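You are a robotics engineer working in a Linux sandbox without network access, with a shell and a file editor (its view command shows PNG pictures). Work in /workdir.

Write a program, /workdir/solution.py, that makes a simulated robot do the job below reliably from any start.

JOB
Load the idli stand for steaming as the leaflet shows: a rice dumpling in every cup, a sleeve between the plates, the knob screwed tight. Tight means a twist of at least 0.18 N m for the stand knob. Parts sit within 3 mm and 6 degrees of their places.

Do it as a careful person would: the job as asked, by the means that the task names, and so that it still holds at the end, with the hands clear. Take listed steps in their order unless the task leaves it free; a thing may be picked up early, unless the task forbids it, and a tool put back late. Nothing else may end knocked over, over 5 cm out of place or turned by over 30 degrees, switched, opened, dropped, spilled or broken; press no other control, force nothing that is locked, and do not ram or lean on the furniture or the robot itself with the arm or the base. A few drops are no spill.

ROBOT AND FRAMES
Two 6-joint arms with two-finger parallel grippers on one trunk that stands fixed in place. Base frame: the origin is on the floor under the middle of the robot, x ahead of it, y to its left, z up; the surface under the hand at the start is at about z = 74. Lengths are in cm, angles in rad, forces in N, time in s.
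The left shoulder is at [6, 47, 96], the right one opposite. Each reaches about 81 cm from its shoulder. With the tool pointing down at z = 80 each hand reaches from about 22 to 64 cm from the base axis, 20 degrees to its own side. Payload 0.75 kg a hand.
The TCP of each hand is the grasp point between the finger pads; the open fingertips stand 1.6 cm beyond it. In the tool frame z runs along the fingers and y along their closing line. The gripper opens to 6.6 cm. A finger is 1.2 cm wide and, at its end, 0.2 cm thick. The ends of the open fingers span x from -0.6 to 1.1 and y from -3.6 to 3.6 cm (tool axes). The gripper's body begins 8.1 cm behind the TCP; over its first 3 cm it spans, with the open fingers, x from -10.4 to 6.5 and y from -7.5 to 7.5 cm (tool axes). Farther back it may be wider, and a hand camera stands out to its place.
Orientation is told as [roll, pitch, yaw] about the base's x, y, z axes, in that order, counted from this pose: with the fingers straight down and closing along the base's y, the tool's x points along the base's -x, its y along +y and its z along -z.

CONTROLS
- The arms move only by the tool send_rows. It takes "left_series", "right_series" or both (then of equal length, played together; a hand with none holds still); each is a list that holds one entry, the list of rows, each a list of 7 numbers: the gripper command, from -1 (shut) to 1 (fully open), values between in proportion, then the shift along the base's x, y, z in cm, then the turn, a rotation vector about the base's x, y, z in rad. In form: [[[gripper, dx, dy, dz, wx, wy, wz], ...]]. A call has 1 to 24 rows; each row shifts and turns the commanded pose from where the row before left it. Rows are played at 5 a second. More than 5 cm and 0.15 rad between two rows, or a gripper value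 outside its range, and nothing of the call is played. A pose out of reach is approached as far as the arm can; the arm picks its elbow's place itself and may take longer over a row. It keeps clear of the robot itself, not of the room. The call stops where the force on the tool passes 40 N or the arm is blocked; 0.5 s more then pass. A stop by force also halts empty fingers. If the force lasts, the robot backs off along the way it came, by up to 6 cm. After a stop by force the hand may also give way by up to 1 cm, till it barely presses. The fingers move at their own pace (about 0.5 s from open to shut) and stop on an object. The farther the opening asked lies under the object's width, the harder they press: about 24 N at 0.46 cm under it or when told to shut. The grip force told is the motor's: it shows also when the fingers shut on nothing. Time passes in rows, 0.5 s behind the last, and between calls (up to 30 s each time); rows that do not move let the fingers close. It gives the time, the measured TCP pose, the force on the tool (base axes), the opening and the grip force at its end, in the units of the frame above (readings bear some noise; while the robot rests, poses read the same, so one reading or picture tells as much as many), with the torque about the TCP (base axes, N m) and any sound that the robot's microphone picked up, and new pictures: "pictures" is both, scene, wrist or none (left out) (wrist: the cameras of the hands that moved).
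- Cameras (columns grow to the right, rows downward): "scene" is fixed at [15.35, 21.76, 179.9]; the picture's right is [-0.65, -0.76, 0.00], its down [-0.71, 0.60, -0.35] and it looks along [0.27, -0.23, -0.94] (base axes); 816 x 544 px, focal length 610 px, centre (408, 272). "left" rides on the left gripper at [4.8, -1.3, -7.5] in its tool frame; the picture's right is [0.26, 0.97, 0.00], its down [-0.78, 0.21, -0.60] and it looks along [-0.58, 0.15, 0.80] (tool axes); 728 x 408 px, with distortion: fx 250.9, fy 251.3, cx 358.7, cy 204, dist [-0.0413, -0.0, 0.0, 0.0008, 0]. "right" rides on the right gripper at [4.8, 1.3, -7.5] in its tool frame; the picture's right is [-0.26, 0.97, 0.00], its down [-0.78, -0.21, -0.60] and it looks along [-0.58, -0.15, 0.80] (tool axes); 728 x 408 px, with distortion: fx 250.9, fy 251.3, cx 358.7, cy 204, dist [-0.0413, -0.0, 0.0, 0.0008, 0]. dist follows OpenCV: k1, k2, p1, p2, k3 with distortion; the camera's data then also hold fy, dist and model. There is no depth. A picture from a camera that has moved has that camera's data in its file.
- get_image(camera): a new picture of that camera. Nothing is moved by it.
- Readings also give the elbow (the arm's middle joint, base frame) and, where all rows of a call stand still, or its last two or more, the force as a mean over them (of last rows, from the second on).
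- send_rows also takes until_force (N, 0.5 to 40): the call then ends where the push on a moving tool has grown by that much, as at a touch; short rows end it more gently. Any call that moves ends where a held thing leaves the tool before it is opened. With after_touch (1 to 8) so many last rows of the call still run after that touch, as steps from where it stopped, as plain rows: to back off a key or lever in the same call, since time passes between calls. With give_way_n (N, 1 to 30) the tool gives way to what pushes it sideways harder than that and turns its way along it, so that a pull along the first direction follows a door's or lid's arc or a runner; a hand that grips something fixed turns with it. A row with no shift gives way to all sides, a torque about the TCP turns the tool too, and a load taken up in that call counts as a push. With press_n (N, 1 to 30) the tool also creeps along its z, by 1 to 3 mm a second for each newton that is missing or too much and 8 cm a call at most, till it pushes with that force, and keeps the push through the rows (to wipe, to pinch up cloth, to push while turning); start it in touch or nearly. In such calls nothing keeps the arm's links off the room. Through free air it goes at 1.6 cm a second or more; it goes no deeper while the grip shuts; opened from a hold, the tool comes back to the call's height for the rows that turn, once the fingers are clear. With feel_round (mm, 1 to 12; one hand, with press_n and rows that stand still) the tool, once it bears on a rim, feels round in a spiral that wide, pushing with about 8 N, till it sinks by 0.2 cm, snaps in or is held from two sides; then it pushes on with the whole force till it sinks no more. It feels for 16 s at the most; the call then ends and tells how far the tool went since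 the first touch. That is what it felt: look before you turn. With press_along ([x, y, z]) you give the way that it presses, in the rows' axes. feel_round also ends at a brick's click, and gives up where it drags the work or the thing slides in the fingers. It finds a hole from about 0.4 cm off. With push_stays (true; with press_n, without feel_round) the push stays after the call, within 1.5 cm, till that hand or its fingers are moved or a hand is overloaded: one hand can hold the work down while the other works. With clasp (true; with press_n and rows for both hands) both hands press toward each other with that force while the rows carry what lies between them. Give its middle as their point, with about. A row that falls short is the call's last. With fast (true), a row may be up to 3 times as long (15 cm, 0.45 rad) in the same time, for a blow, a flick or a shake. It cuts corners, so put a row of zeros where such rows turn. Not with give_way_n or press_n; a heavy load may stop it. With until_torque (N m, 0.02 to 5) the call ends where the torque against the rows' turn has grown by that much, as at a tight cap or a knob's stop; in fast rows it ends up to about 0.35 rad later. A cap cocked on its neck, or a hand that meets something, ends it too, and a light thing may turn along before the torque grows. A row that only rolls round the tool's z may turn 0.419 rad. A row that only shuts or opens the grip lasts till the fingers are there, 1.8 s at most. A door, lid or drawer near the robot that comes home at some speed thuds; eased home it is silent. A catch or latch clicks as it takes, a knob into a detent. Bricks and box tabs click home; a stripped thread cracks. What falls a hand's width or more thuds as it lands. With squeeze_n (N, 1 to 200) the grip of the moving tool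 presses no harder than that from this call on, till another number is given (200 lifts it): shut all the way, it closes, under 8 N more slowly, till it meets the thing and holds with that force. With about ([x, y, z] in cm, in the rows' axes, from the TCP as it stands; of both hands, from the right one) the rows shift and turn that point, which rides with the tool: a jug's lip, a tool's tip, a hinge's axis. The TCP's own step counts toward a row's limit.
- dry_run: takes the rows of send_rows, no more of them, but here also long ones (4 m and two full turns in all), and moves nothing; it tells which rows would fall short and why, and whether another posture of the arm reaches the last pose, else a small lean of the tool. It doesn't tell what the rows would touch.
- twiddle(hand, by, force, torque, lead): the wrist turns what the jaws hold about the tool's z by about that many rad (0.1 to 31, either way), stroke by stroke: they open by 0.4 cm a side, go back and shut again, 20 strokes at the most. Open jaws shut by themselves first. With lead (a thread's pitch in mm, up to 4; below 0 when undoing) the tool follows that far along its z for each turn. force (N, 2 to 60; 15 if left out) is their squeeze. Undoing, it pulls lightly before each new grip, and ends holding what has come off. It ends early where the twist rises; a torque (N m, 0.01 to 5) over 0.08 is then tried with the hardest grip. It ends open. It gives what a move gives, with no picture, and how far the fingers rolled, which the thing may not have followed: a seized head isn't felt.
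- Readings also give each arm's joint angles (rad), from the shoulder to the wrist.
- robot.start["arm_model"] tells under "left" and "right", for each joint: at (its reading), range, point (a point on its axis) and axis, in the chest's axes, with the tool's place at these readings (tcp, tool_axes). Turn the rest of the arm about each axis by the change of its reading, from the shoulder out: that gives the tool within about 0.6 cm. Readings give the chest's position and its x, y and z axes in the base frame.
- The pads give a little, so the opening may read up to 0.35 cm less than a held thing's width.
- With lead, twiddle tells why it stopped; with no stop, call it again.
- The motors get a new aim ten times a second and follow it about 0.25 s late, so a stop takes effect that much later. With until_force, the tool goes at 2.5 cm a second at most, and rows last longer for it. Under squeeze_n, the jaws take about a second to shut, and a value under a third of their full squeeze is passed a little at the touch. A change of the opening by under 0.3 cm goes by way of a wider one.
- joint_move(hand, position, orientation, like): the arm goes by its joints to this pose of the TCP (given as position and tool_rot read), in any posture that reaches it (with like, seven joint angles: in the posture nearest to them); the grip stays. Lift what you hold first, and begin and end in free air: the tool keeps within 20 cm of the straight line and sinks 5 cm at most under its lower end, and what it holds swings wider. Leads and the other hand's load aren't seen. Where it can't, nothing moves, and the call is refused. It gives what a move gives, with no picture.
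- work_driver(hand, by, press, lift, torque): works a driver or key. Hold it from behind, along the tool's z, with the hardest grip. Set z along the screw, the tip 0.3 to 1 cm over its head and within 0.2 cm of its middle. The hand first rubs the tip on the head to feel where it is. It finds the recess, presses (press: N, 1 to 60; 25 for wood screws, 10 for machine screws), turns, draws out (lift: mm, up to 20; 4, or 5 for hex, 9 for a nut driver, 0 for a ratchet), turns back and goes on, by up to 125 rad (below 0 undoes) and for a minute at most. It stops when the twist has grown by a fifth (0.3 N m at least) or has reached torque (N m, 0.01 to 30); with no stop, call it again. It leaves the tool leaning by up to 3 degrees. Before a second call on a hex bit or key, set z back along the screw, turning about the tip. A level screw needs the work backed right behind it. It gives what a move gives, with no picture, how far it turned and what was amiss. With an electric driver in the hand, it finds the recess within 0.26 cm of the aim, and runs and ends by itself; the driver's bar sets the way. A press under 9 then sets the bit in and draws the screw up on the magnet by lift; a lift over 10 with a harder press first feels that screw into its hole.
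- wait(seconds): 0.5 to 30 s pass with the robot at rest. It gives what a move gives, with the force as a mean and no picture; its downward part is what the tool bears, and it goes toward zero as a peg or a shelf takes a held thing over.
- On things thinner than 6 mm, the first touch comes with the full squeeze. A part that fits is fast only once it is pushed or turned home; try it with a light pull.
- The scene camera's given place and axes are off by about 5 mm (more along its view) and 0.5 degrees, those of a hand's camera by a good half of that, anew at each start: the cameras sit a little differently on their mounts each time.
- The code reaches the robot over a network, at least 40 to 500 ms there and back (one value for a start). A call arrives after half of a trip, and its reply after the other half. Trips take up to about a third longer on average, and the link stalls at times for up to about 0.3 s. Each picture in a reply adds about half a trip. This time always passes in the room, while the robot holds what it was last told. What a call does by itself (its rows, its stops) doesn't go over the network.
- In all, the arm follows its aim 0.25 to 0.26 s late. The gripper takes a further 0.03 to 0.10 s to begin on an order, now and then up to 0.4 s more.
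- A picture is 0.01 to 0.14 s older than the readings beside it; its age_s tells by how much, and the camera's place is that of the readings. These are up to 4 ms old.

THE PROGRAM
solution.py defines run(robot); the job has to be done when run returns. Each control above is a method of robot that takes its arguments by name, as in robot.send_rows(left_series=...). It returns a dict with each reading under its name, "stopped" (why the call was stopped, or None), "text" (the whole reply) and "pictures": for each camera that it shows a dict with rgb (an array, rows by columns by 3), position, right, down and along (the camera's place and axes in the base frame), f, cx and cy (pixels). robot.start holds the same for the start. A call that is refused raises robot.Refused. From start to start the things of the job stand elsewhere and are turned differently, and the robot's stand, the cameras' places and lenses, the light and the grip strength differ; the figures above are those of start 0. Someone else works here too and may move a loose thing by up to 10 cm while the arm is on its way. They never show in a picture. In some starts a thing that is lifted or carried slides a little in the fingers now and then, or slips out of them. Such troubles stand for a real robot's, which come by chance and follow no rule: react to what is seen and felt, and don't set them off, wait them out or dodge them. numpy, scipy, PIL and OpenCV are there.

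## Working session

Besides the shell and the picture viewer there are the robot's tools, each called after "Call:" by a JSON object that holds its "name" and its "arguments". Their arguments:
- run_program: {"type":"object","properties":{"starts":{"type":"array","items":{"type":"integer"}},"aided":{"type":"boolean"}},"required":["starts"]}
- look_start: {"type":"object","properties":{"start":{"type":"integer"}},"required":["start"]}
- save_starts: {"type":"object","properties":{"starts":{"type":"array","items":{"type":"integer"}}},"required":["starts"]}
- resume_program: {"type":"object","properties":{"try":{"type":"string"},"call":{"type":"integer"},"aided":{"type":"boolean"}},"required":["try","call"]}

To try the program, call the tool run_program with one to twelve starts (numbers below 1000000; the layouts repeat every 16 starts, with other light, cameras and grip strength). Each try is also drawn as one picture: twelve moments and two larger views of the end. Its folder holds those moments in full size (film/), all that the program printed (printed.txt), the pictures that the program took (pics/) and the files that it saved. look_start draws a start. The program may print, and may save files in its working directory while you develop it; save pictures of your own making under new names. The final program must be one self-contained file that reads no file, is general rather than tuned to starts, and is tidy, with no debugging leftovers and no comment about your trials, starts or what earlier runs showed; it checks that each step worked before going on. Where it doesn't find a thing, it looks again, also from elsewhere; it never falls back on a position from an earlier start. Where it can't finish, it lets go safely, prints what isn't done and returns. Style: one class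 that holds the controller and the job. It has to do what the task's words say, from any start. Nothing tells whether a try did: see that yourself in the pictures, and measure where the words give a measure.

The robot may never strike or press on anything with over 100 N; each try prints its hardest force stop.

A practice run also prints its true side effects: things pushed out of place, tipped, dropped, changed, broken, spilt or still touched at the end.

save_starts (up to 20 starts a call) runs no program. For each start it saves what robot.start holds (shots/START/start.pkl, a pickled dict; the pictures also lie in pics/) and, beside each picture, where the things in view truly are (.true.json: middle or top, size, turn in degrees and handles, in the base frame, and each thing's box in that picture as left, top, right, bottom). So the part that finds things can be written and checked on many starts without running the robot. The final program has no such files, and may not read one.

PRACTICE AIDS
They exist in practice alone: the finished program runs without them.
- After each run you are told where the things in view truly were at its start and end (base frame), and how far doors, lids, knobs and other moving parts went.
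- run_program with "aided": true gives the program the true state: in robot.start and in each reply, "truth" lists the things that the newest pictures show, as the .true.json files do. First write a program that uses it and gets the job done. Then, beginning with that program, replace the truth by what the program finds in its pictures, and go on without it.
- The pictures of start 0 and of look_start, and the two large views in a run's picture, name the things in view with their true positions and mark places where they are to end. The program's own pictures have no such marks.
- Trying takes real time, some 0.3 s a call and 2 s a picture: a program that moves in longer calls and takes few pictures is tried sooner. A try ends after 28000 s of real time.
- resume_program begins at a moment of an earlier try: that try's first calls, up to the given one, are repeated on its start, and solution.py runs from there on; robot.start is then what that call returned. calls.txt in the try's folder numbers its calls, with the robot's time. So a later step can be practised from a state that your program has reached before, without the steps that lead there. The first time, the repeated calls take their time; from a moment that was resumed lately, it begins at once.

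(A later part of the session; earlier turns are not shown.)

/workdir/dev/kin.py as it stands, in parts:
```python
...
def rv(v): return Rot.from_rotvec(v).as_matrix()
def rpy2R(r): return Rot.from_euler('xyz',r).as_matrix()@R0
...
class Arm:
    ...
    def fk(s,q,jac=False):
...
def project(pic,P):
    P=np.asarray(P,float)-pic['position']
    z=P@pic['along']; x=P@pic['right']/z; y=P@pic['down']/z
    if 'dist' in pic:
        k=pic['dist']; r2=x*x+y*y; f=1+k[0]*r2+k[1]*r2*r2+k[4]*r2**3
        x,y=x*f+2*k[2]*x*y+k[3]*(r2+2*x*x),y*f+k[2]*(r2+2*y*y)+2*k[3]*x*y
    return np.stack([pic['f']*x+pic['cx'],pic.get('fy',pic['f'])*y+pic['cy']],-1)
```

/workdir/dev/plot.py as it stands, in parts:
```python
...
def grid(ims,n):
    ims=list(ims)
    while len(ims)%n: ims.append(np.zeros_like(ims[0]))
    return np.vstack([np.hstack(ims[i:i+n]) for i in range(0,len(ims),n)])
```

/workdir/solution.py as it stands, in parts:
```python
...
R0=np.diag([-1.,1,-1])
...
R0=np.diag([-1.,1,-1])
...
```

View /workdir/dev/a.png

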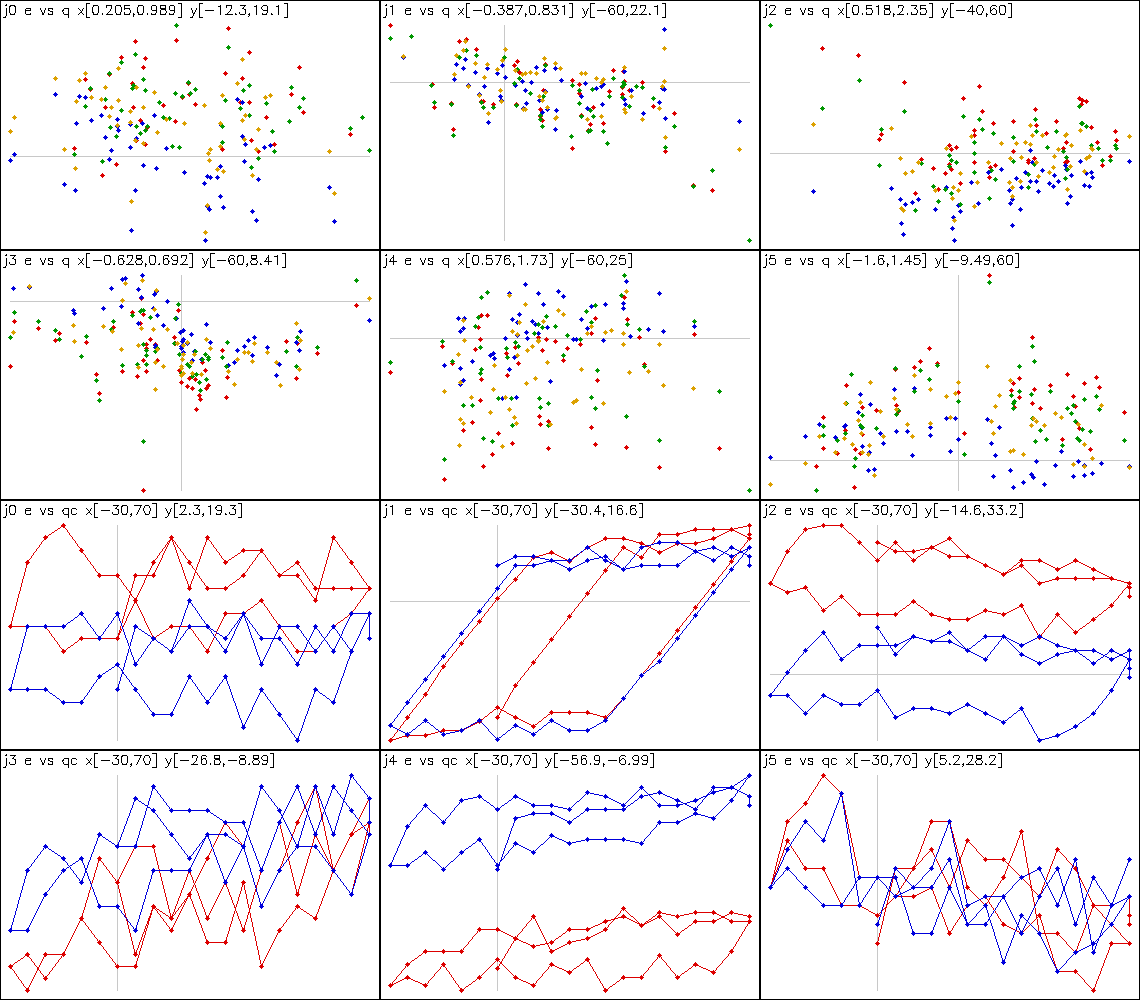

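```bash
cd /workdir && cat > dev/an4.py <<'EOF'
import pickle,sys,cv2
sys.path.insert(0,'dev')
from kin import *; from plot import *
from scipy.optimize import least_squares
np.set_printoptions(precision=2,suppress=True,linewidth=200)
def gfeat(A,q):
    # d(height)/dq of elbow, wrist, tool z, tool x
    R=np.eye(3); t=np.zeros(3); Ax=[];P=[]
    for a,p,d in zip(A.ax,A.pt,q-A.q0):
        Ax.append(R@a); P.append(R@p+t); Rj=rv(a*d); t=R@(p-Rj@p)+t; R=R@Rj
    Ax=np.array(Ax);P=np.array(P); Rt=R@A.R
    up=P[2]-P[1]; fo=P[4]-P[2]
    F=np.zeros((6,4))
    for k,(v,n) in enumerate(((up/30,2),(fo/30,3),(Rt[:,2],6),(Rt[:,0],6))):
        F[:n,k]=np.cross(Ax[:n],v)[:,2]
    return F
for r,s in (('003_start0',0),('003_start17',1)):
    rec=pickle.load(open(f'runs/{r}/rec.pkl','rb')); st=pickle.load(open(f'shots/{s}/start.pkl','rb'))
    for h in ('left','right'):
        A=Arm(st,h)
        t=np.array([t for t,_,_ in rec]); qc=np.array([q[h] for _,q,_ in rec]); q=np.array([np.array(o[h+'_joint angles'])[J] for _,_,o in rec])
        I=[i for i in np.where(t=='rand')[0] if q[i,2]>.8]
        dq=qc[I]-qc[np.array(I)-1]; Y=[];M=[]
        for i,d in zip(I,dq):
            p,R,Jc=A.fk(qc[i],True); Ji=np.linalg.inv(Jc); F=gfeat(A,q[i])
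            B=np.c_[Ji[:,:3],Ji[:,3:]@R]
            for j in range(6):
                if abs(d[j])<.06: continue
                row=np.zeros(6+6+24); row[:6]=-B[j]; row[6+j]=np.sign(d[j]); row[12+4*j:16+4*j]=F[j]
                M.append(row); Y.append((qc[i,j]-q[i,j],j))
        M=np.array(M);Y=np.array(Y)
        x=np.linalg.solve(M.T@M+np.diag([1e-6]*12+[1e-2]*24),M.T@Y[:,0]); res=Y[:,0]-M@x
        print(r,h,'dp',x[:3],'dR',x[3:6]*1000,'band',x[6:12]*1000,'res',np.array([res[Y[:,1]==j].std()*1000 for j in range(6)]))
        print(x[12:].reshape(6,4).T*1000)
        print('start',st[h+'_position'],st[h+'_tool_rot'])
EOF
python3 dev/an4.py
```

```text
003_start0 left dp [ 0.06 -0.08  1.12] dR [ 22.08 -14.41   1.81] band [ 3.22 19.3   7.48  2.64  3.23  5.3 ] res [1.33 3.2  4.4  3.28 4.82 4.63]
[[  0.    18.08   0.     0.     0.     0.  ]
 [  0.     8.69   1.65   0.     0.     0.  ]
 [  0.     6.59  -6.54  12.65  22.27   0.01]
 [  0.    -5.87 -10.61   0.77   8.58 -14.02]]
start [35.12, 4.66, 98.84] [0.012, 0.007, 0.0]
003_start0 right dp [-0.27  0.06  0.44] dR [ -9.86 -13.45  -1.03] band [ 1.93 18.82  9.59  1.57  4.81  3.36] res [3.5  2.95 4.37 3.52 3.67 4.63]
[[  0.     8.26   0.     0.     0.     0.  ]
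 [  0.    19.83   8.42   0.     0.     0.  ]
 [  0.     6.8   -7.98  12.15  15.09   0.01]
 [  0.     4.48  -1.11  -0.6    3.23 -11.61]]
start [32.61, -26.23, 107.75] [-0.007, 0.005, 0.002]
003_start17 left dp [-0.03 -0.01  0.83] dR [19.23 -9.38  0.58] band [ 2.48 18.78  7.67  2.9   2.67  3.94] res [2.02 2.92 5.46 3.74 5.48 4.29]
[[ 0.   19.33  0.    0.    0.    0.  ]
 [ 0.   10.39  7.29  0.    0.    0.  ]
 [ 0.    7.08 -3.82 10.2  17.24 -0.02]
 [ 0.   -2.91 -1.71  3.94  8.17 26.7 ]]
start [37.97, 17.4, 97.79] [0.007, 0.009, 0.0]
003_start17 right dp [-0.19  0.01  0.74] dR [-16.18 -11.57  -0.03] band [ 2.02 18.74  9.7   3.26  4.23  4.63] res [3.22 3.39 5.18 3.3  4.01 4.53]
[[ 0.   11.74  0.    0.    0.    0.  ]
 [ 0.   17.02  6.22  0.    0.    0.  ]
 [ 0.    8.49 -2.8   7.73  5.17  0.  ]
 [ 0.    3.72  0.89  1.51  0.23 -6.59]]
start [33.52, -11.41, 103.22] [-0.01, 0.007, 0.002]
```

```bash
cd /workdir && cat > dev/core.py <<'EOF'
import math, pickle, time
import cv2
import numpy as np
np.set_printoptions(precision=2,suppress=True,linewidth=200)
D=math.radians
DOWN=np.diag([-1.,1.,-1.]); MIRROR=np.diag([1.,-1.,1.]); UP=np.array([0.,0.,1.])
BAND=np.array([2.3,19.,8.5,2.3,3.3,3.5])*1e-3
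def rot(v): return cv2.Rodrigues(np.asarray(v,float))[0]
def rotvec(R): return cv2.Rodrigues(np.ascontiguousarray(R))[0].ravel()
def rx(a): return rot([a,0,0])
def ry(a): c,s=math.cos(a),math.sin(a); return np.array([[c,0,s],[0,1,0],[-s,0,c]])
def rz(a): c,s=math.cos(a),math.sin(a); return np.array([[c,-s,0],[s,c,0],[0,0,1]])
def attitude(yaw,tilt): return rz(yaw)@ry(-tilt)@DOWN
def norm(v): return float(np.linalg.norm(v))
def wrap(a,period=2*math.pi): return (a+period/2)%period-period/2
class Arm:
    def __init__(s,start,h):
        m=start['arm_model'][h]; pt=np.array(m['point'])
        s.h=h; s.M=MIRROR if h=='left' else np.eye(3)
        s.sh=pt[1]+np.round(start['chest position'],1)
        s.l1=30.594; s.l2=30.; s.l3=20.; s.bend=math.atan2(6,30)
        s.grip=1.; s.state=np.zeros(6); s.bias=np.zeros(6); s.read(start); s.qc=s.q.copy()
    def read(s,o):
        r=o[s.h+'_tool_rot']; s.p=np.array(o[s.h+'_position']); s.R=rz(r[2])@ry(r[1])@rx(r[0])@DOWN
        s.q=np.array(o[s.h+'_joint angles'])[[0,1,3,4,5,6]]
        q=s.ik(s.p,s.R)
        if q is not None and np.abs(q-s.q).max()<.01: s.q=q
        s.width=o[s.h+'_grip_width']; s.F=np.array(o[s.h+'_ft_force'])
    def fk(s,q):
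        A=rz(q[0]); F=A@ry(q[1]+q[2]); R=F@rz(q[3])@ry(q[4])@rz(q[5])
        p=A@ry(q[1]+s.bend)[:,2]*s.l1+F[:,2]*s.l2+R[:,2]*s.l3
        return s.sh+s.M@p,s.M@R@s.M
    def ik(s,p,R):
        R=s.M@R@s.M; w=s.M@(p-s.sh)-s.l3*R[:,2]; d=norm(w)
        c=(d*d-s.l1**2-s.l2**2)/(2*s.l1*s.l2)
        if abs(c)>1: return None
        e=math.acos(c); q0=math.atan2(w[1],w[0])
        q1=math.atan2(math.hypot(w[0],w[1]),w[2])-math.atan2(s.l2*math.sin(e),s.l1+s.l2*c)-s.bend; q2=e+s.bend
        W=(rz(q0)@ry(q1+q2)).T@R
        return np.array([q0,q1,q2,math.atan2(W[1,2],W[0,2]),math.acos(np.clip(W[2,2],-1,1)),math.atan2(W[2,1],-W[2,0])])
    def azimuth(s,p): return math.atan2(p[1]-s.sh[1],p[0]-s.sh[0])
    def feat(s,q):
        A=rz(q[0]); F=A@ry(q[1]+q[2]); G=F@rz(q[3]); R=G@ry(q[4])@rz(q[5])
        ax=np.array([UP,A[:,1],A[:,1],F[:,2],G[:,1],R[:,2]]); out=np.zeros((6,4))
        for k,(v,n) in enumerate(((A@ry(q[1]+s.bend)[:,2],2),(F[:,2],3),(R[:,2],6),(R[:,0],6))): out[:n,k]=ax[:n,0]*v[1]-ax[:n,1]*v[0]
        return out
    SAG=np.array([[0,14,0,0,0,0],[0,14,6,0,0,0],[0,7,-4,10,15,0],[0,0,0,0,0,0]]).T*1e-3
    def sag(s,q): return (s.feat(q)*s.SAG).sum(1)
class Base:
    def __init__(s,robot):
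        s.robot=robot; s.arms={h:Arm(robot.start,h) for h in ('left','right')}; s.L=s.arms['left']; s.Rt=s.arms['right']
        s.last=robot.start; s.log=[('start',None,robot.start)]; s.mlog=[]; s.truth=robot.start.get('truth')
    def call(s,name,tag='',**k):
        o=getattr(s.robot,name)(**k); s.log.append((name+':'+tag,k,o))
        if 'truth' in o: s.truth=o['truth']
        if 'left_position' in o:
            s.last=o
            for a in s.arms.values(): a.read(o)
        if o.get('stopped') or 'reach' in o['text']: print('STOP',tag,o['stopped'],[l for l in o['text'].split('\n') if 'reach' in l])
        return o
    def sync(s,a,p,R):
        q=a.ik(np.array(p,float),R); q0=a.q.copy(); M=R@DOWN
        rpy=[math.atan2(M[2,1],M[2,2]),-math.asin(M[2,0]),math.atan2(M[1,0],M[0,0])]
        s.call('joint_move',hand=a.h,position=[float(v) for v in p],orientation=rpy,like=[float(v) for v in np.insert(q,2,0)])
        a.qc=q; a.state=np.sign(q-q0); a.bias=a.qc-a.q-a.sag(a.q)-BAND*a.state
        print('sync',a.h,a.bias*1000,a.state)
    def play(s,a,path,tag='',hold=0,learn=True,**k):
        prev=a.q; cmds=[]; q0=a.q.copy(); st0=a.state.copy()
        for q in path:
            d=q-prev; prev=q
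            a.state=np.where(np.abs(d)>4e-4,np.sign(d),a.state)
            cmds.append(q+a.sag(q)+a.bias+BAND*a.state)
        rows=[]; p0,R0=a.fk(a.qc)
        for qc in cmds:
            p,R=a.fk(qc); w=rotvec(R@R0.T); n=int(max(norm(p-p0)/4.9,norm(w)/.148))+1
            rows+=[[a.grip,*map(float,(p-p0)/n),*map(float,w/n)]]*n; p0,R0=p,R
        rows+=[[a.grip,0,0,0,0,0,0]]*hold
        for i in range(0,len(rows),24):
            o=s.call('send_rows',tag,**{a.h+'_series':[rows[i:i+24]]},**k)
            if o['stopped']: break
        a.qc=cmds[-1]
        if learn: a.bias=a.qc-a.q-a.sag(a.q)-BAND*a.state
        s.mlog.append((a.h,tag,q0,path[-1],a.qc.copy(),a.q.copy(),st0,a.state.copy(),len(path)))
        return o
    def line(s,a,p,R,speed):
        p=np.array(p,float); w=rotvec(R@a.R.T); q1=a.ik(p,R)
        n=int(max(norm(p-a.p)/speed*5,norm(w)/.1,np.abs(q1-a.q).max()/.16)*1.25)+1
        t=np.arange(1,n+1)/n; t=.5*t+.5*(3*t*t-2*t**3)
        P=[a.ik(a.p+(p-a.p)*u,rot(w*u)@a.R) for u in t]
        if any(q is None or q[4]<.2 for q in P) or np.abs(np.diff([a.q]+P,axis=0)).max()>.4:
            print('joint path'); P=[a.q+(q1-a.q)*u for u in t]
        return P
    def move(s,a,p,R=None,speed=18,tol=None,tag='',**k):
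        if R is None: R=a.aim[1]
        p=np.array(p,float); a.aim=(p,R)
        o=s.play(a,s.line(a,p,R,speed),tag,**k); errs=[a.p-p]
        for i in range(4):
            if tol is None or norm(a.p-p)<tol: break
            o=s.play(a,[a.ik(p,R)],tag+'+'); errs.append(a.p-p)
        print(tag,a.h,'t',o['time'],p,'err',*errs,'rot %.1f'%math.degrees(norm(rotvec(a.R@R.T))),'F',a.F,'q4 %.2f'%a.q[4])
        return o
    def grip(s,a,w,**k):
        a.grip=float(np.clip(w/3.3-1,-1,1)); o=s.call('send_rows','grip',**{a.h+'_series':[[[a.grip,0,0,0,0,0,0]]]},**k)
        print('grip',a.h,w,a.width,o[a.h+'_finger_force']); return o
    def pic(s,c,tag=''): return s.call('get_image',tag,camera=c)['pictures'][c]
    def save(s): pickle.dump((s.log,s.mlog),open('log.pkl','wb'))
EOF
cat > dev/e3.py <<'EOF'
def run(robot):
    x=Base(robot); L,R=x.L,x.Rt
    try:
        T=x.truth; get=lambda n:[np.array(t['centre']) for t in x.truth if n in t['name']]
        x.sync(L,[28,30,100],attitude(D(-30),0)); x.sync(R,[28,-30,100],attitude(D(30),0))
        x.pic('scene')
        # gripper views
        x.move(L,[34,10,95],attitude(D(0),0),tag='show',tol=.1)
        x.move(R,[34,-11,102],attitude(D(90),D(54)),tag='obs',tol=.1); x.pic('right','side')
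        x.grip(L,2.2); x.pic('right','side'); x.pic('left','fing')
        x.grip(L,0); x.pic('left','fing'); x.grip(L,6.6)
        x.move(L,[34,10,95],attitude(D(90),0),tag='show'); x.pic('right','front')
        x.move(R,[34,-20,100],attitude(D(60),D(10)),tag='back')
        x.move(L,[34,14,95],attitude(D(-80),D(30)),tag='fine',tol=.05)
        rng=np.random.default_rng(0)
        for i in range(14):
            x.move(L,np.array([34,14,95])+rng.normal(size=3)*.2,tag='fine',tol=.05)
        # knob and sleeve
        d=sorted(get('sleeve'),key=lambda p:p[1])[0]+[0,-8.5,0]
        yaw=R.azimuth(d); u=np.array([math.cos(yaw),math.sin(yaw),0])
        x.move(R,d+[0,0,10]-3*u,attitude(yaw,D(25)),tag='knob',tol=.2); x.pic('right','knob')
        x.move(R,d+[0,0,5.5],attitude(yaw,D(25)),tag='knob',tol=.2); x.pic('right','knob')
        x.move(R,d+[0,0,5],attitude(yaw,D(42)),tag='knob',tol=.2); x.pic('right','knob')
        x.move(R,d+[0,0,12],tag='up')
        x.move(R,[30,-30,100],attitude(D(30),0),tag='park')
        # stand
        c=get('stand')[0]; yaw=L.azimuth(c)+D(-20); u=np.array([math.cos(yaw),math.sin(yaw),0]); A=attitude(yaw,D(50))
        g=np.array([c[0],c[1],87.])
        x.move(L,g-12*u,A,tag='stand',tol=.2); x.pic('left','stand')
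        x.move(L,g-5*u,A,tag='stand',tol=.2); x.pic('left','stand')
        x.move(L,g+[0,0,3.5],A,tag='stand',tol=.2); x.pic('left','tip')
        x.move(L,g,A,tag='stand',tol=.1,speed=5); x.pic('left','stand')
        o=x.call('wait',seconds=1); print(o['left_mean force'] if 'left_mean force' in o else o['text'])
        x.grip(L,0); x.pic('left','held'); print([t for t in x.truth if 'stand' in t['name']])
        x.move(L,g+[0,0,6],tag='lift',speed=6,tol=.2); print([t for t in x.truth if 'stand' in t['name']])
        o=x.call('wait',seconds=1); print(o['left_mean force'] if 'left_mean force' in o else o['text'])
        g=np.array([30,-3,87.]); A=attitude(L.azimuth(g)+D(-25),D(50))
        x.move(L,g+[0,0,6],A,tag='carry',speed=10,tol=.2); print([t for t in x.truth if 'stand' in t['name']]); x.pic('scene')
        x.move(L,g+[0,0,1.5],tag='down',speed=4,tol=.2); print([t for t in x.truth if 'stand' in t['name']])
        x.move(L,g+[0,0,-.5],tag='down',speed=2,learn=False); print([t for t in x.truth if 'stand' in t['name']])
        x.grip(L,6.6); print([t for t in x.truth if 'stand' in t['name']])
        x.move(L,g+[0,10,3],tag='back'); x.pic('left','after')
    finally: x.save()
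EOF
cat dev/core.py dev/e3.py > solution.py; python3 -c "
import sys,pickle; sys.path.insert(0,'dev')
from core import *
st=pickle.load(open('shots/3/start.pkl','rb'))
for h in ('left','right'):
    a=Arm(st,h); print(a.fk(a.q),a.p,a.R,a.q*1000,st[h+'_joint angles'],a.sag(a.q)*1000)
"
```

```text
(array([ 27.54,   9.21, 107.28]), array([[-1.  ,  0.  , -0.  ],
       [ 0.  ,  1.  ,  0.01],
       [ 0.  ,  0.01, -1.  ]])) [ 27.54   9.21 107.28] [[-1.    0.   -0.  ]
 [ 0.    1.    0.01]
 [ 0.    0.01 -1.  ]] [1053.25  278.56 1155.65   -1.13 1719.41 1051.06] [1.052, 0.281, 0.0, 1.155, 0.0, 1.719, 1.051] [  0.   -20.2   -5.99  -0.01   0.18   0.  ]
(array([ 32.9 , -13.01, 102.38]), array([[-1.  , -0.  , -0.01],
       [-0.  ,  1.  , -0.01],
       [ 0.01, -0.01, -1.  ]])) [ 32.9  -13.01 102.38] [[-1.   -0.   -0.01]
 [ 0.    1.   -0.01]
 [ 0.01 -0.01 -1.  ]] [ 901.07  262.41 1342.97    0.52 1546.82  901.03] [0.901, 0.264, 0.0, 1.342, 0.002, 1.548, 0.899] [  0.   -20.13  -6.04   0.01   0.16   0.  ]
```

Call:
{"name": "run_program", "arguments": {"starts": [0], "aided": true}}

```text
start 0: the program ran to its end; ended at 143 s after 125 calls; force stops 0; side effects: none; picture: runs/004_start0/film.png
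truly, at the start (base frame, cm): idli stand middle [52.9, 3.6, 82.2], turned 20.0 degrees; idli plate middle [48.5, 42.5, 76.5], turned 90.0 degrees; rice dumpling middle [42.7, -15.4, 76.6], turned 96.0 degrees; rice dumpling middle [43.6, -21.7, 76.6], turned 146.0 degrees; rice dumpling middle [44.0, -28.1, 76.6], turned -164.0 degrees; rice dumpling middle [44.9, -34.5, 76.6], turned -114.0 degrees; spacer sleeve middle [63.8, -14.6, 75.8], turned 96.0 degrees; idli plate middle [48.5, 25.5, 76.5], turned 107.0 degrees; rice dumpling middle [49.1, -15.0, 76.6], turned 116.0 degrees; rice dumpling middle [50.1, -21.4, 76.6], turned 166.0 degrees; rice dumpling middle [50.5, -27.8, 76.6], turned -144.0 degrees; rice dumpling middle [51.4, -34.1, 76.6], turned -94.0 degrees; spacer sleeve middle [64.0, -20.4, 75.8], turned 64.0 degrees; idli plate middle [62.7, 34.0, 76.5], turned 124.0 degrees; rice dumpling middle [55.6, -14.7, 76.6], turned 136.0 degrees; rice dumpling middle [56.6, -21.0, 76.6], turned -174.0 degrees
truly, at the end (base frame, cm): idli stand middle [30.1, -3.5, 82.2], turned -11.0 degrees; idli plate middle [48.5, 42.5, 76.5], turned 90.0 degrees; rice dumpling middle [42.7, -15.4, 76.6], turned 96.0 degrees; rice dumpling middle [43.6, -21.7, 76.6], turned 146.0 degrees; rice dumpling middle [44.0, -28.1, 76.6], turned -164.0 degrees; rice dumpling middle [44.9, -34.5, 76.6], turned -114.0 degrees; spacer sleeve middle [63.8, -14.6, 75.8], turned 96.0 degrees; idli plate middle [48.5, 25.5, 76.5], turned 107.0 degrees; rice dumpling middle [49.1, -15.0, 76.6], turned 116.0 degrees; rice dumpling middle [50.1, -21.4, 76.6], turned 166.0 degrees; rice dumpling middle [50.5, -27.8, 76.6], turned -144.0 degrees; rice dumpling middle [51.4, -34.1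, 76.6], turned -94.0 degrees; spacer sleeve middle [64.0, -20.4, 75.8], turned 64.0 degrees; idli plate middle [62.7, 34.0, 76.5], turned 124.0 degrees; rice dumpling middle [55.6, -14.7, 76.6], turned 136.0 degrees; rice dumpling middle [56.6, -21.0, 76.6], turned -174.0 degrees
 0.31
park right t 100.0 [ 30. -30. 100.] err [-0.24 -0.04  0.48] rot 0.5 F [3.1 0.5 0.3] q4 1.36
stand left t 103.4 [47.41 14.27 87.  ] err [-0.24 -0.32  0.09] [ 0.17  0.04 -0.02] rot 0.5 F [ 2.6 -1.4 -1.2] q4 0.44
stand left t 105.8 [50.61  8.05 87.  ] err [0.04 0.21 0.2 ] [ 0.07 -0.13  0.02] rot 0.4 F [-2.9  3.1  0.9] q4 0.39
stand left t 107.6 [52.9  3.6 90.5] err [0.   0.06 0.01] rot 0.4 F [-3.2  3.5  0.5] q4 0.44
stand left t 112.2 [52.9  3.6 87. ] err [-0.13 -0.13 -0.12] [ 0.04  0.02 -0.18] [ 0.01  0.05 -0.14] [ 0.02 -0.03  0.03] rot 0.3 F [ 0.2  0.2 -3. ] q4 0.41
[0.0, 0.04, -1.87]
grip left 0 0.56 24.1
[{'name': 'idli stand', 'centre': [52.7, 3.6, 82.2], 'size': [12.4, 12.4, 16.4], 'yaw': 19.0, 'tilt': 0, 'foot_top_z': [74.0, 90.5]}]
STOP lift stopped in row 6 (left hand): the arm was blocked; the commanded pose is now the measured one []
STOP lift+ stopped in row 2 (left hand): the arm was blocked; the commanded pose is now the measured one []
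STOP lift+ stopped in row 2 (left hand): the arm was blocked; the commanded pose is now the measured one []
lift left t 122.6 [52.9  3.6 93. ] err [-0.62  0.33 -5.58] [-0.93  0.69 -5.7 ] [-0.96  0.76 -5.74] [-1.72  1.39 -5.71] [-1.81  1.52 -5.74] rot 5.6 F [-2.8  2.2  1.9] q4 0.46
[{'name': 'idli stand', 'centre': [50.7, 5.5, 82.2], 'size': [12.4, 12.4, 16.4], 'yaw': 19.0, 'tilt': 0, 'foot_top_z': [74.0, 90.4]}]
[-1.83, 1.73, 0.44]
carry left t 131.9 [30. -3. 93.] err [-1.61  1.28 -5.56] [-1.59  3.21  0.89] [-0.01 -0.03  0.58] [ 0.22 -0.61 -0.39] [-0.42  0.61  0.01] rot 1.2 F [ 2.7 -4.  -6.5] q4 0.49
[{'name': 'idli stand', 'centre': [29.5, -2.0, 87.9], 'size': [12.4, 12.4, 16.4], 'yaw': -9.0, 'tilt': 1, 'foot_top_z': [79.6, 96.3]}]
down left t 138.2 [30.  -3.  88.5] err [ 1.27 -2.85  1.15] [ 0.14 -0.77 -1.34] [-0.13  0.54 -0.47] [ 0.37 -0.19  0.59] [ 0.23 -0.28 -0.7 ] rot 1.3 F [-2.5  3.6 -5. ] q4 0.44
[{'name': 'idli stand', 'centre': [30.1, -2.7, 82.8], 'size': [12.4, 12.4, 16.4], 'yaw': -9.0, 'tilt': 2, 'foot_top_z': [74.4, 91.2]}]
down left t 139.9 [30.  -3.  86.5] err [ 0.22 -0.91  0.65] rot 2.3 F [-2.   4.1  0. ] q4 0.47
[{'name': 'idli stand', 'centre': [30.1, -3.5, 82.2], 'size': [12.4, 12.4, 16.4], 'yaw': -11.0, 'tilt': 0, 'foot_top_z': [74.0, 90.3]}]
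grip left 6.6 6.61 0.1
[{'name': 'idli stand', 'centre': [30.1, -3.5, 82.2], 'size': [12.4, 12.4, 16.4], 'yaw': -11.0, 'tilt': 0, 'foot_top_z': [74.0, 90.3]}]
back left t 143.1 [30.  7. 90.] err [-0.38 -0.46 -3.12] rot 5.6 F [ 1.8 -2.2 -2.1] q4 0.47
```

```bash
cd /workdir; head -42 runs/004_start0/printed.txt | cut -c1-250; python3 -c "
import pickle,numpy as np,cv2
np.set_printoptions(precision=2,suppress=True,linewidth=200)
L,M=pickle.load(open('runs/004_start0/log.pkl','rb'))
for n,k,o in L[-30:]:
    if 'time' in o: print(n,o['time'],o['left_position'],o['left_tool_rot'],o['left_ft_force'],o['left_torque'],[t['foot_top_z'] for t in o.get('truth',[]) if 'stand' in t['name']], np.round(np.sum(k['left_series'][0],0)[1:],2) if 'left_series' in k else '')
I=[(n,o['pictures']) for n,k,o in L if 'get_image' in n]
I=[(n,list(p.values())[0]['rgb'][:,:,::-1]) for n,p in I if 'scene' not in p]
print([n for n,_ in I])
I=[i for _,i in I]
cv2.imwrite('dev/a.png',np.vstack([np.hstack([I[a],I[b]]) for a,b in ((0,4),(2,3),(6,7),(10,12))]))
"
```

```text
sync left [-0.05  4.59 -0.3  -3.27 -0.02 -2.19] [-1. -1.  1.  1. -1. -1.]
sync right [ 2.76 -0.49  5.66  1.66 -6.02 -1.43] [-1. -1.  1. -1. -1. -1.]
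show left t 9.5 [34. 10. 95.] err [-0.05  0.11 -0.18] [ 0.08 -0.05 -0.09] [-0.11  0.01 -0.16] [ 0.15 -0.11  0.16] [ 0.    0.07 -0.08] rot 0.2 F [ 3.  -3.1  0. ] q4 1.36
obs right t 14.8 [ 34. -11. 102.] err [-0.09 -0.06 -0.28] [-0.03 -0.03 -0.06] rot 0.2 F [-3.4 -1.2 -0.8] q4 0.84
grip left 2.2 2.22 0.1
grip left 0 0.0 17.5
grip left 6.6 6.56 0.1
show left t 24.0 [34. 10. 95.] err [ 0.03 -0.17  0.03] rot 0.7 F [-2.2  2.6 -1. ] q4 1.35
back right t 27.4 [ 34. -20. 100.] err [0.02 0.06 0.03] rot 0.2 F [-2.7 -2.8 -2. ] q4 1.20
fine left t 40.2 [34. 14. 95.] err [ 0.01  0.06 -0.1 ] [-0.11  0.05  0.05] [ 0.06 -0.07 -0.04] [0.06 0.02 0.19] [-0.11  0.06 -0.17] rot 0.5 F [-0.1 -0.2  1.5] q4 0.75
fine left t 45.0 [34.03 13.97 95.13] err [-0.03 -0.08  0.11] [0.06 0.03 0.13] [-0.06  0.06 -0.45] [ 0.06 -0.06  0.23] [-0.13  0.09 -0.1 ] rot 0.2 F [0.7 0.6 1.9] q4 0.75
fine left t 45.8 [34.02 13.89 95.07] err [ 0.02 -0.04 -0.  ] rot 0.2 F [-2.1  2.1 -0.5] q4 0.75
fine left t 47.6 [34.26 14.19 94.86] err [-0.04 -0.07 -0.01] [ 0.02  0.03 -0.02] rot 0.1 F [-0.2  0.7  0.8] q4 0.75
fine left t 52.0 [33.75 13.88 95.01] err [0.03 0.08 0.1 ] [ 0.06 -0.01 -0.07] [-0.07 -0.04  0.  ] [-0.05  0.03 -0.11] [ 0.02 -0.02  0.27] rot 0.4 F [ 0.   0.1 -2.2] q4 0.75
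fine left t 56.5 [33.53 13.96 94.75] err [ 0.05  0.   -0.17] [ 0.02 -0.06  0.1 ] [-0.   -0.02 -0.05] [ 0.04 -0.01 -0.07] [-0.02 -0.04  0.12] rot 0.3 F [ 0.6  0.2 -1.6] q4 0.74
fine left t 58.4 [33.85 13.89 94.94] err [ 0.06 -0.   -0.02] [ 0.01 -0.01 -0.03] rot 0.1 F [-2.4  1.7 -0.3] q4 0.75
fine left t 61.9 [34.08 14.21 94.97] err [-0.09  0.    0.03] [ 0.02  0.16 -0.16] [ 0.07 -0.07  0.22] [-0.02 -0.01 -0.02] rot 0.3 F [ 0.  -0.2  1.1] q4 0.75
fine left t 66.2 [34.27 13.87 95.07] err [-0.    0.06 -0.07] [ 0.03 -0.07  0.08] [ 0.04 -0.1   0.12] [-0.    0.12 -0.23] [ 0.02 -0.09  0.11] rot 0.4 F [ 0.2 -0.4 -1.6] q4 0.76
fine left t 70.6 [34.18 14.02 94.85] err [-0.08  0.06 -0.  ] [-0.01  0.   -0.1 ] [-0.   -0.04  0.11] [-0.    0.01 -0.1 ] [0.06 0.04 0.11] rot 0.2 F [ 0.2 -0.1 -2.7] q4 0.75
fine left t 75.1 [33.82 13.91 95.04] err [-0.06 -0.03  0.03] [ 0.02  0.   -0.1 ] [0.03 0.01 0.14] [-0.12  0.07 -0.24] [ 0.14 -0.05  0.12] rot 0.5 F [-0.6 -0.8 -2.2] q4 0.75
fine left t 79.7 [33.8  13.96 94.97] err [-0.08 -0.13  0.01] [-0.06  0.01  0.07] [ 0.01  0.06 -0.08] [ 0.03  0.08 -0.06] [-0.1  -0.02 -0.02] rot 0.4 F [-3.3  2.  -0.6] q4 0.74
fine left t 81.6 [34.11 14.04 95.07] err [ 0.15 -0.    0.11] [-0.04  0.03 -0.01] rot 0.4 F [ 2.6 -2.6 -0.8] q4 0.75
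fine left t 83.3 [33.87 13.97 95.16] err [ 0.04 -0.03  0.01] [ 0.01 -0.03 -0.02] rot 0.7 F [-2.2  2.  -0.8] q4 0.76
fine left t 87.7 [34.3  13.75 95.3 ] err [-0.07 -0.03 -0.04] [ 0.07 -0.05  0.17] [ 0.05  0.03 -0.01] [-0.06  0.1  -0.05] [ 0.01 -0.07 -0.  ] rot 0.6 F [-1.8  3.3  0.1] q4 0.75
knob right t 90.8 [ 61.14 -29.79  85.8 ] err [-0.12  0.07  0.1 ] rot 0.3 F [-5.1 -0.8  0.6] q4 0.68
knob right t 92.2 [ 64.  -28.9  81.3] err [ 0.07 -0.03  0.13] rot 0.3 F [-4.8 -0.6  0. ] q4 0.67
joint path
knob right t 95.0 [ 64.  -28.9  80.8] err [-0.04 -0.08 -0.61] [0.02 0.03 0.06] rot 0.2 F [ 4.3  1.2 -1.8] q4 0.15
joint path
up right t 96.5 [ 64.  -28.9  87.8] err [ 0.09 -0.02 -0.06] rot 0.3 F [ 0.   0.6 -2.5] q4 0.31
park right t 100.0 [ 30. -30. 100.] err [-0.24 -0.04  0.48] rot 0.5 F [3.1 0.5 0.3] q4 1.36
stand left t 103.4 [47.41 14.27 87.  ] err [-0.24 -0.32  0.09] [ 0.17  0.04 -0.02] rot 0.5 F [ 2.6 -1.4 -1.2] q4 0.44
stand left t 105.8 [50.61  8.05 87.  ] err [0.04 0.21 0.2 ] [ 0.07 -0.13  0.02] rot 0.4 F [-2.9  3.1  0.9] q4 0.39
stand left t 107.6 [52.9  3.6 90.5] err [0.   0.06 0.01] rot 0.4 F [-3.2  3.5  0.5] q4 0.44
stand left t 112.2 [52.9  3.6 87. ] err [-0.13 -0.13 -0.12] [ 0.04  0.02 -0.18] [ 0.01  0.05 -0.14] [ 0.02 -0.03  0.03] rot 0.3 F [ 0.2  0.2 -3. ] q4 0.41
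[0.0, 0.04, -1.87]
grip left 0 0.56 24.1
[{'name': 'idli stand', 'centre': [52.7, 3.6, 82.2], 'size': [12.4, 12.4, 16.4], 'yaw': 19.0, 'tilt': 0, 'foot_top_z': [74.0, 90.5]}]
STOP lift stopped in row 6 (left hand): the arm was blocked; the commanded pose is now the measured one []
STOP lift+ stopped in row 2 (left hand): the arm was blocked; the commanded pose is now the measured one []
STOP lift+ stopped in row 2 (left hand): the arm was blocked; the commanded pose is now the measured one []
lift left t 122.6 [52.9  3.6 93. ] err [-0.62  0.33 -5.58] [-0.93  0.69 -5.7 ] [-0.96  0.76 -5.74] [-1.72  1.39 -5.71] [-1.81  1.52 -5.74] rot 5.6 F [-2.8  2.2  1.9] q4 0.46
send_rows:stand 109.5 [52.77, 3.47, 86.88] [-0.002, -0.869, -1.103] [-0.1, -0.4, 1.9] [-0.02, 0.0, -0.07] [[74.0, 90.3]] [-0.24  0.18 -4.15  0.01  0.01 -0.  ]
send_rows:stand+ 110.4 [52.94, 3.62, 86.82] [-0.004, -0.874, -1.091] [3.0, -2.5, -1.3] [0.02, 0.04, -0.1] [[74.0, 90.3]] [ 0.55  0.19  2.54 -0.03 -0.03  0.01]
send_rows:stand+ 111.3 [52.91, 3.65, 86.86] [-0.009, -0.872, -1.085] [2.2, -1.4, -1.3] [-0.01, -0.03, -0.02] [[74.0, 90.3]] [-0.01 -0.51  0.82 -0.01 -0.01 -0.01]
send_rows:stand+ 112.2 [52.92, 3.57, 87.03] [0.005, -0.869, -1.103] [0.2, 0.2, -3.0] [-0.01, -0.09, 0.06] [[74.0, 90.3]] [-0.02 -0.04  0.14  0.   -0.01 -0.  ]
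wait: 114.1 [52.96, 3.51, 87.18] [0.005, -0.873, -1.105] [1.3, -0.3, -2.0] [0.01, -0.01, -0.01] [[74.0, 90.3]] 
send_rows:grip 115.4 [52.95, 3.45, 87.32] [0.007, -0.876, -1.106] [1.8, -1.0, -0.3] [-0.01, 0.01, 0.06] [[74.0, 90.4]] [0. 0. 0. 0. 0. 0.]
send_rows:lift 118.0 [52.28, 3.93, 87.42] [-0.045, -0.792, -1.072] [-1.2, 0.4, -0.1] [-0.08, -0.11, 0.08] [[74.0, 90.7]] [-0.27  0.23  6.01 -0.01 -0.    0.  ]
send_rows:lift+ 119.1 [51.97, 4.29, 87.3] [-0.059, -0.794, -1.052] [10.7, -7.9, -3.6] [0.08, -0.01, -0.09] [[74.0, 90.4]] [ 0.16  0.4   5.68 -0.06 -0.06  0.01]
send_rows:lift+ 120.3 [51.94, 4.36, 87.26] [-0.061, -0.792, -1.046] [-1.2, 1.4, 1.3] [-0.06, -0.07, 0.08] [[74.0, 90.3]] [-0.39 -0.03  5.93 -0.05 -0.07 -0.  ]
send_rows:lift+ 121.4 [51.18, 4.99, 87.29] [-0.054, -0.787, -1.054] [9.3, -8.3, -7.4] [-0.05, 0.07, -0.1] [[74.0, 90.3]] [-0.63  0.49  5.98 -0.05 -0.08 -0.  ]
send_rows:lift+ 122.6 [51.09, 5.12, 87.26] [-0.056, -0.783, -1.045] [-2.8, 2.2, 1.9] [-0.03, -0.05, 0.07] [[74.0, 90.4]] [-0.46  0.41  6.27 -0.06 -0.07  0.  ]
wait: 124.3 [51.09, 5.11, 87.26] [-0.056, -0.784, -1.047] [-0.9, 1.1, 0.7] [-0.01, -0.04, 0.09] [[74.0, 90.3]] 
send_rows:carry 128.0 [28.39, -1.72, 87.44] [0.051, -0.784, -1.62] [2.7, -3.2, -7.4] [0.0, 0.06, -0.07] [[74.2, 90.8]] [-22.8   -7.16   2.12  -0.01  -0.1   -0.5 ]
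send_rows:carry+ 129.0 [28.41, 0.21, 93.89] [0.049, -0.852, -1.608] [1.8, -3.9, -6.6] [-0.02, -0.02, 0.1] [[80.1, 97.6]] [-0.11  2.44  6.11 -0.06  0.01  0.01]
send_rows:carry+ 129.9 [29.99, -3.03, 93.58] [-0.012, -0.865, -1.574] [-3.1, 2.9, -6.0] [-0.03, -0.06, 0.03] [[80.1, 96.9]] [ 1.93 -3.9  -1.89  0.01  0.06 -0.02]
send_rows:carry+ 131.0 [30.22, -3.61, 92.61] [-0.038, -0.878, -1.548] [-1.5, 2.5, -3.6] [0.01, 0.03, -0.08] [[79.1, 96.0]] [ 0.14 -0.45 -0.99 -0.02  0.01  0.01]
send_rows:carry+ 131.9 [29.58, -2.39, 93.01] [-0.018, -0.89, -1.541] [2.7, -4.0, -6.5] [-0.01, 0.05, -0.04] [[79.6, 96.3]] [-0.95  1.58  2.47 -0.04 -0.03  0.03]
send_rows:down 134.4 [31.27, -5.85, 89.65] [0.004, -0.902, -1.576] [-2.8, 4.0, -4.4] [-0.02, 0.0, -0.05] [[76.2, 93.1]] [ 2.01 -3.92 -5.26  0.01 -0.   -0.03]
send_rows:down+ 135.4 [30.14, -3.77, 87.16] [-0.012, -0.883, -1.561] [2.0, -3.9, -6.5] [0.0, 0.06, -0.09] [[74.0, 90.4]] [-1.01  2.46 -0.74 -0.   -0.    0.01]
send_rows:down+ 136.3 [29.87, -2.46, 88.03] [-0.014, -0.874, -1.534] [3.4, -3.3, -7.2] [-0.04, 0.02, -0.04] [[74.8, 91.3]] [-0.35  1.32  0.93  0.01  0.    0.03]
send_rows:down+ 137.4 [30.37, -3.19, 89.09] [0.009, -0.871, -1.548] [-1.2, 3.7, -4.4] [-0.05, 0.06, -0.03] [[75.7, 92.4]] [ 0.33 -1.09 -0.76  0.03  0.   -0.01]
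send_rows:down+ 138.2 [30.23, -3.28, 87.8] [0.009, -0.85, -1.565] [-2.5, 3.6, -5.0] [-0.02, -0.05, 0.07] [[74.4, 91.2]] [-0.03 -0.02 -1.55  0.02  0.   -0.02]
send_rows:down 139.9 [30.22, -3.91, 87.15] [0.023, -0.89, -1.611] [-2.0, 4.1, 0.0] [0.09, -0.02, 0.06] [[74.0, 90.3]] [-0.1  -0.56 -1.2  -0.03 -0.   -0.03]
send_rows:grip 141.4 [30.24, -4.1, 87.33] [0.021, -0.897, -1.611] [-1.8, 1.3, 0.8] [-0.01, 0.01, -0.01] [[74.0, 90.3]] [0. 0. 0. 0. 0. 0.]
send_rows:back 143.1 [29.62, 6.54, 86.88] [0.134, -0.833, -1.676] [1.8, -2.2, -2.1] [-0.06, 0.06, -0.05] [[74.0, 90.3]] [-0.53 10.95  0.55  0.05 -0.09  0.03]
['get_image:side', 'get_image:side', 'get_image:fing', 'get_image:fing', 'get_image:front', 'get_image:knob', 'get_image:knob', 'get_image:knob', 'get_image:stand', 'get_image:stand', 'get_image:tip', 'get_image:stand', 'get_image:held', 'get_image:after']
```

View /workdir/dev/a.png

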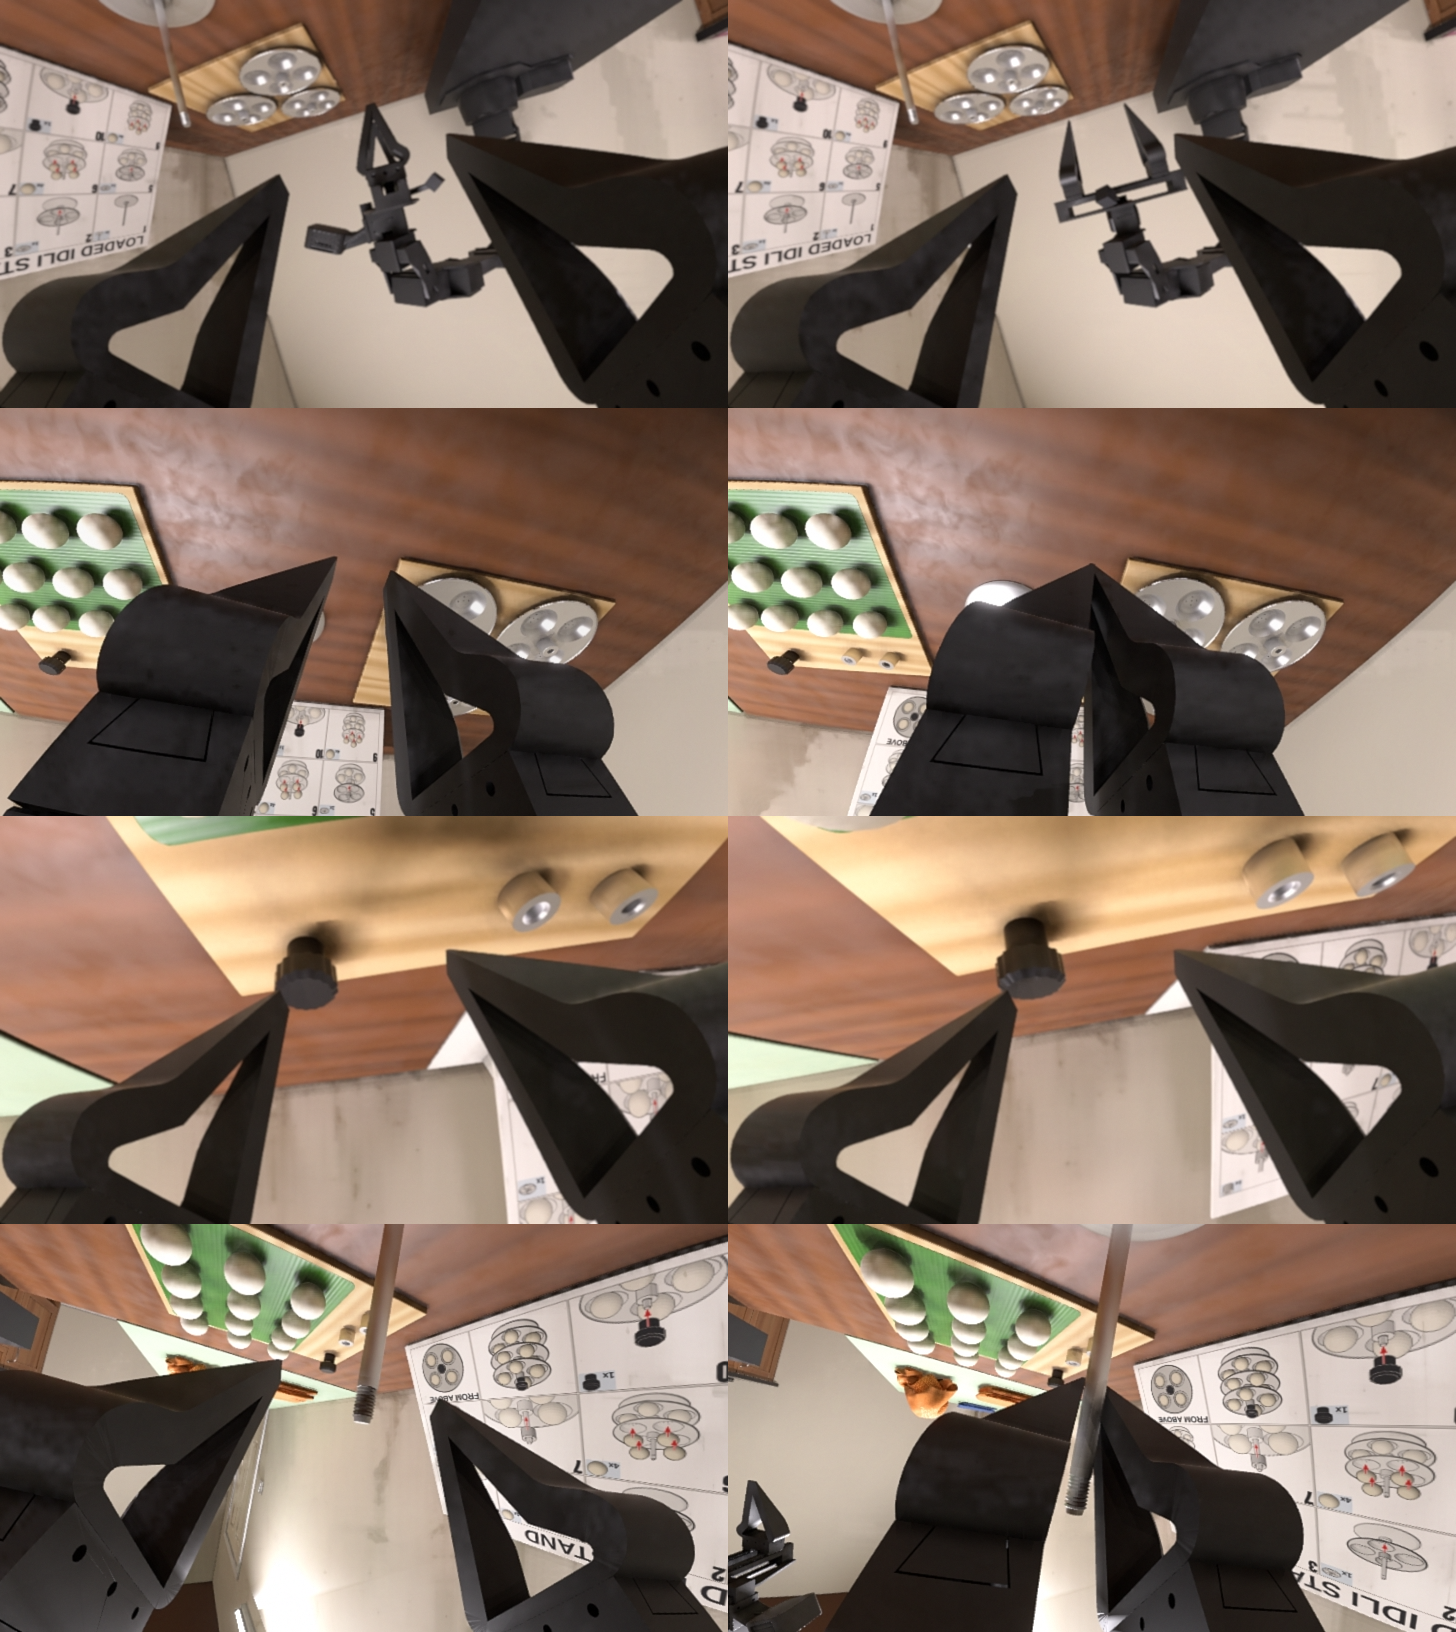

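```bash
cd /workdir && cat > dev/an5.py <<'EOF'
import pickle,sys,cv2
sys.path.insert(0,'dev')
from kin import *; from plot import *
np.set_printoptions(precision=2,suppress=True,linewidth=200)
ims=[]
for h in ('left','right'):
  for s in range(8):
    st=pickle.load(open(f'shots/{s}/start.pkl','rb')); pic=st['pictures'][h]
    R=rpy2R(st[h+'_tool_rot']); p=np.array(st[h+'_position'])
    if s<3: print(h,R.T@(pic['position']-p),R.T@pic['right']*100,R.T@pic['along']*100)
    im=cv2.resize(pic['rgb'][115:205,255:475,::-1],None,fx=1.7,fy=1.7,interpolation=cv2.INTER_CUBIC)
    for P in ([.6,3.3,1.6],[.6,-3.3,1.6],[-.6,3.3,1.6],[-.6,-3.3,1.6],[0,0,0]):
        u=(project(pic,p+R@P)-[255,115]+.5)*1.7-.5; cv2.circle(im,(int(round(u[0])),int(round(u[1]))),1,(0,0,255),-1)
    ims.append(im)
top=grid(ims,4)
L,M=pickle.load(open('runs/004_start0/log.pkl','rb'))
out=[]
for want,idx in (('side',0),('front',0)):
    i=[i for i,(n,k,o) in enumerate(L) if want in n][idx]; o=[o for n,k,o in L[:i] if 'time' in o][-1]; pic=L[i][2]['pictures']['right']
    R=rpy2R(o['left_tool_rot']); p=np.array(o['left_position'])
    # rectify into the tool plane
    g=np.mgrid[-20:4:.04,-13:9:.04] if want=='side' else np.mgrid[-20:4:.04,-11:11:.04]
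    P=np.stack([g[1],0*g[0],g[0]],-1) if want=='side' else np.stack([0*g[0],g[1],g[0]],-1)
    u=project(pic,p+P@R.T).astype(np.float32); im=cv2.remap(pic['rgb'][:,:,::-1],u[...,0],u[...,1],cv2.INTER_CUBIC)
    im=(255*(im/255.)**.6).astype(np.uint8)
    for z in range(-20,4,2): cv2.line(im,(0,(z+20)*25),(550,(z+20)*25),(0,0,255) if z==0 else (0,200,0)); cv2.putText(im,str(z),(0,(z+20)*25),0,.4,(0,0,0))
    o0=-13 if want=='side' else -11
    for x in range(-12,10,2): cv2.line(im,((x-o0)*25,0),((x-o0)*25,600),(0,0,255) if x==0 else (0,200,0)); cv2.putText(im,str(x),((x-o0)*25,595),0,.4,(0,0,0))
    out.append(im)
b=np.hstack(out); b=np.pad(b,((0,0),(0,top.shape[1]-b.shape[1]),(0,0)))
cv2.imwrite('dev/a.png',np.vstack([top,b]))
EOF
python3 dev/an5.py
```

```text
left [ 4.79 -1.24 -7.5 ] [25.57 96.68 -0.07] [-57.58  15.29  80.32]
left [ 4.82 -1.23 -7.46] [25.63 96.66  0.01] [-57.72  15.3   80.21]
left [ 4.83 -1.23 -7.48] [25.58 96.67  0.05] [-57.7   15.23  80.24]
right [ 4.86  1.32 -7.51] [-25.66  96.65  -0.07] [-57.55 -15.21  80.34]
right [ 4.82  1.27 -7.48] [-25.59  96.67   0.03] [-57.72 -15.3   80.21]
right [ 4.82  1.27 -7.44] [-25.65  96.65   0.05] [-57.71 -15.35  80.22]
```

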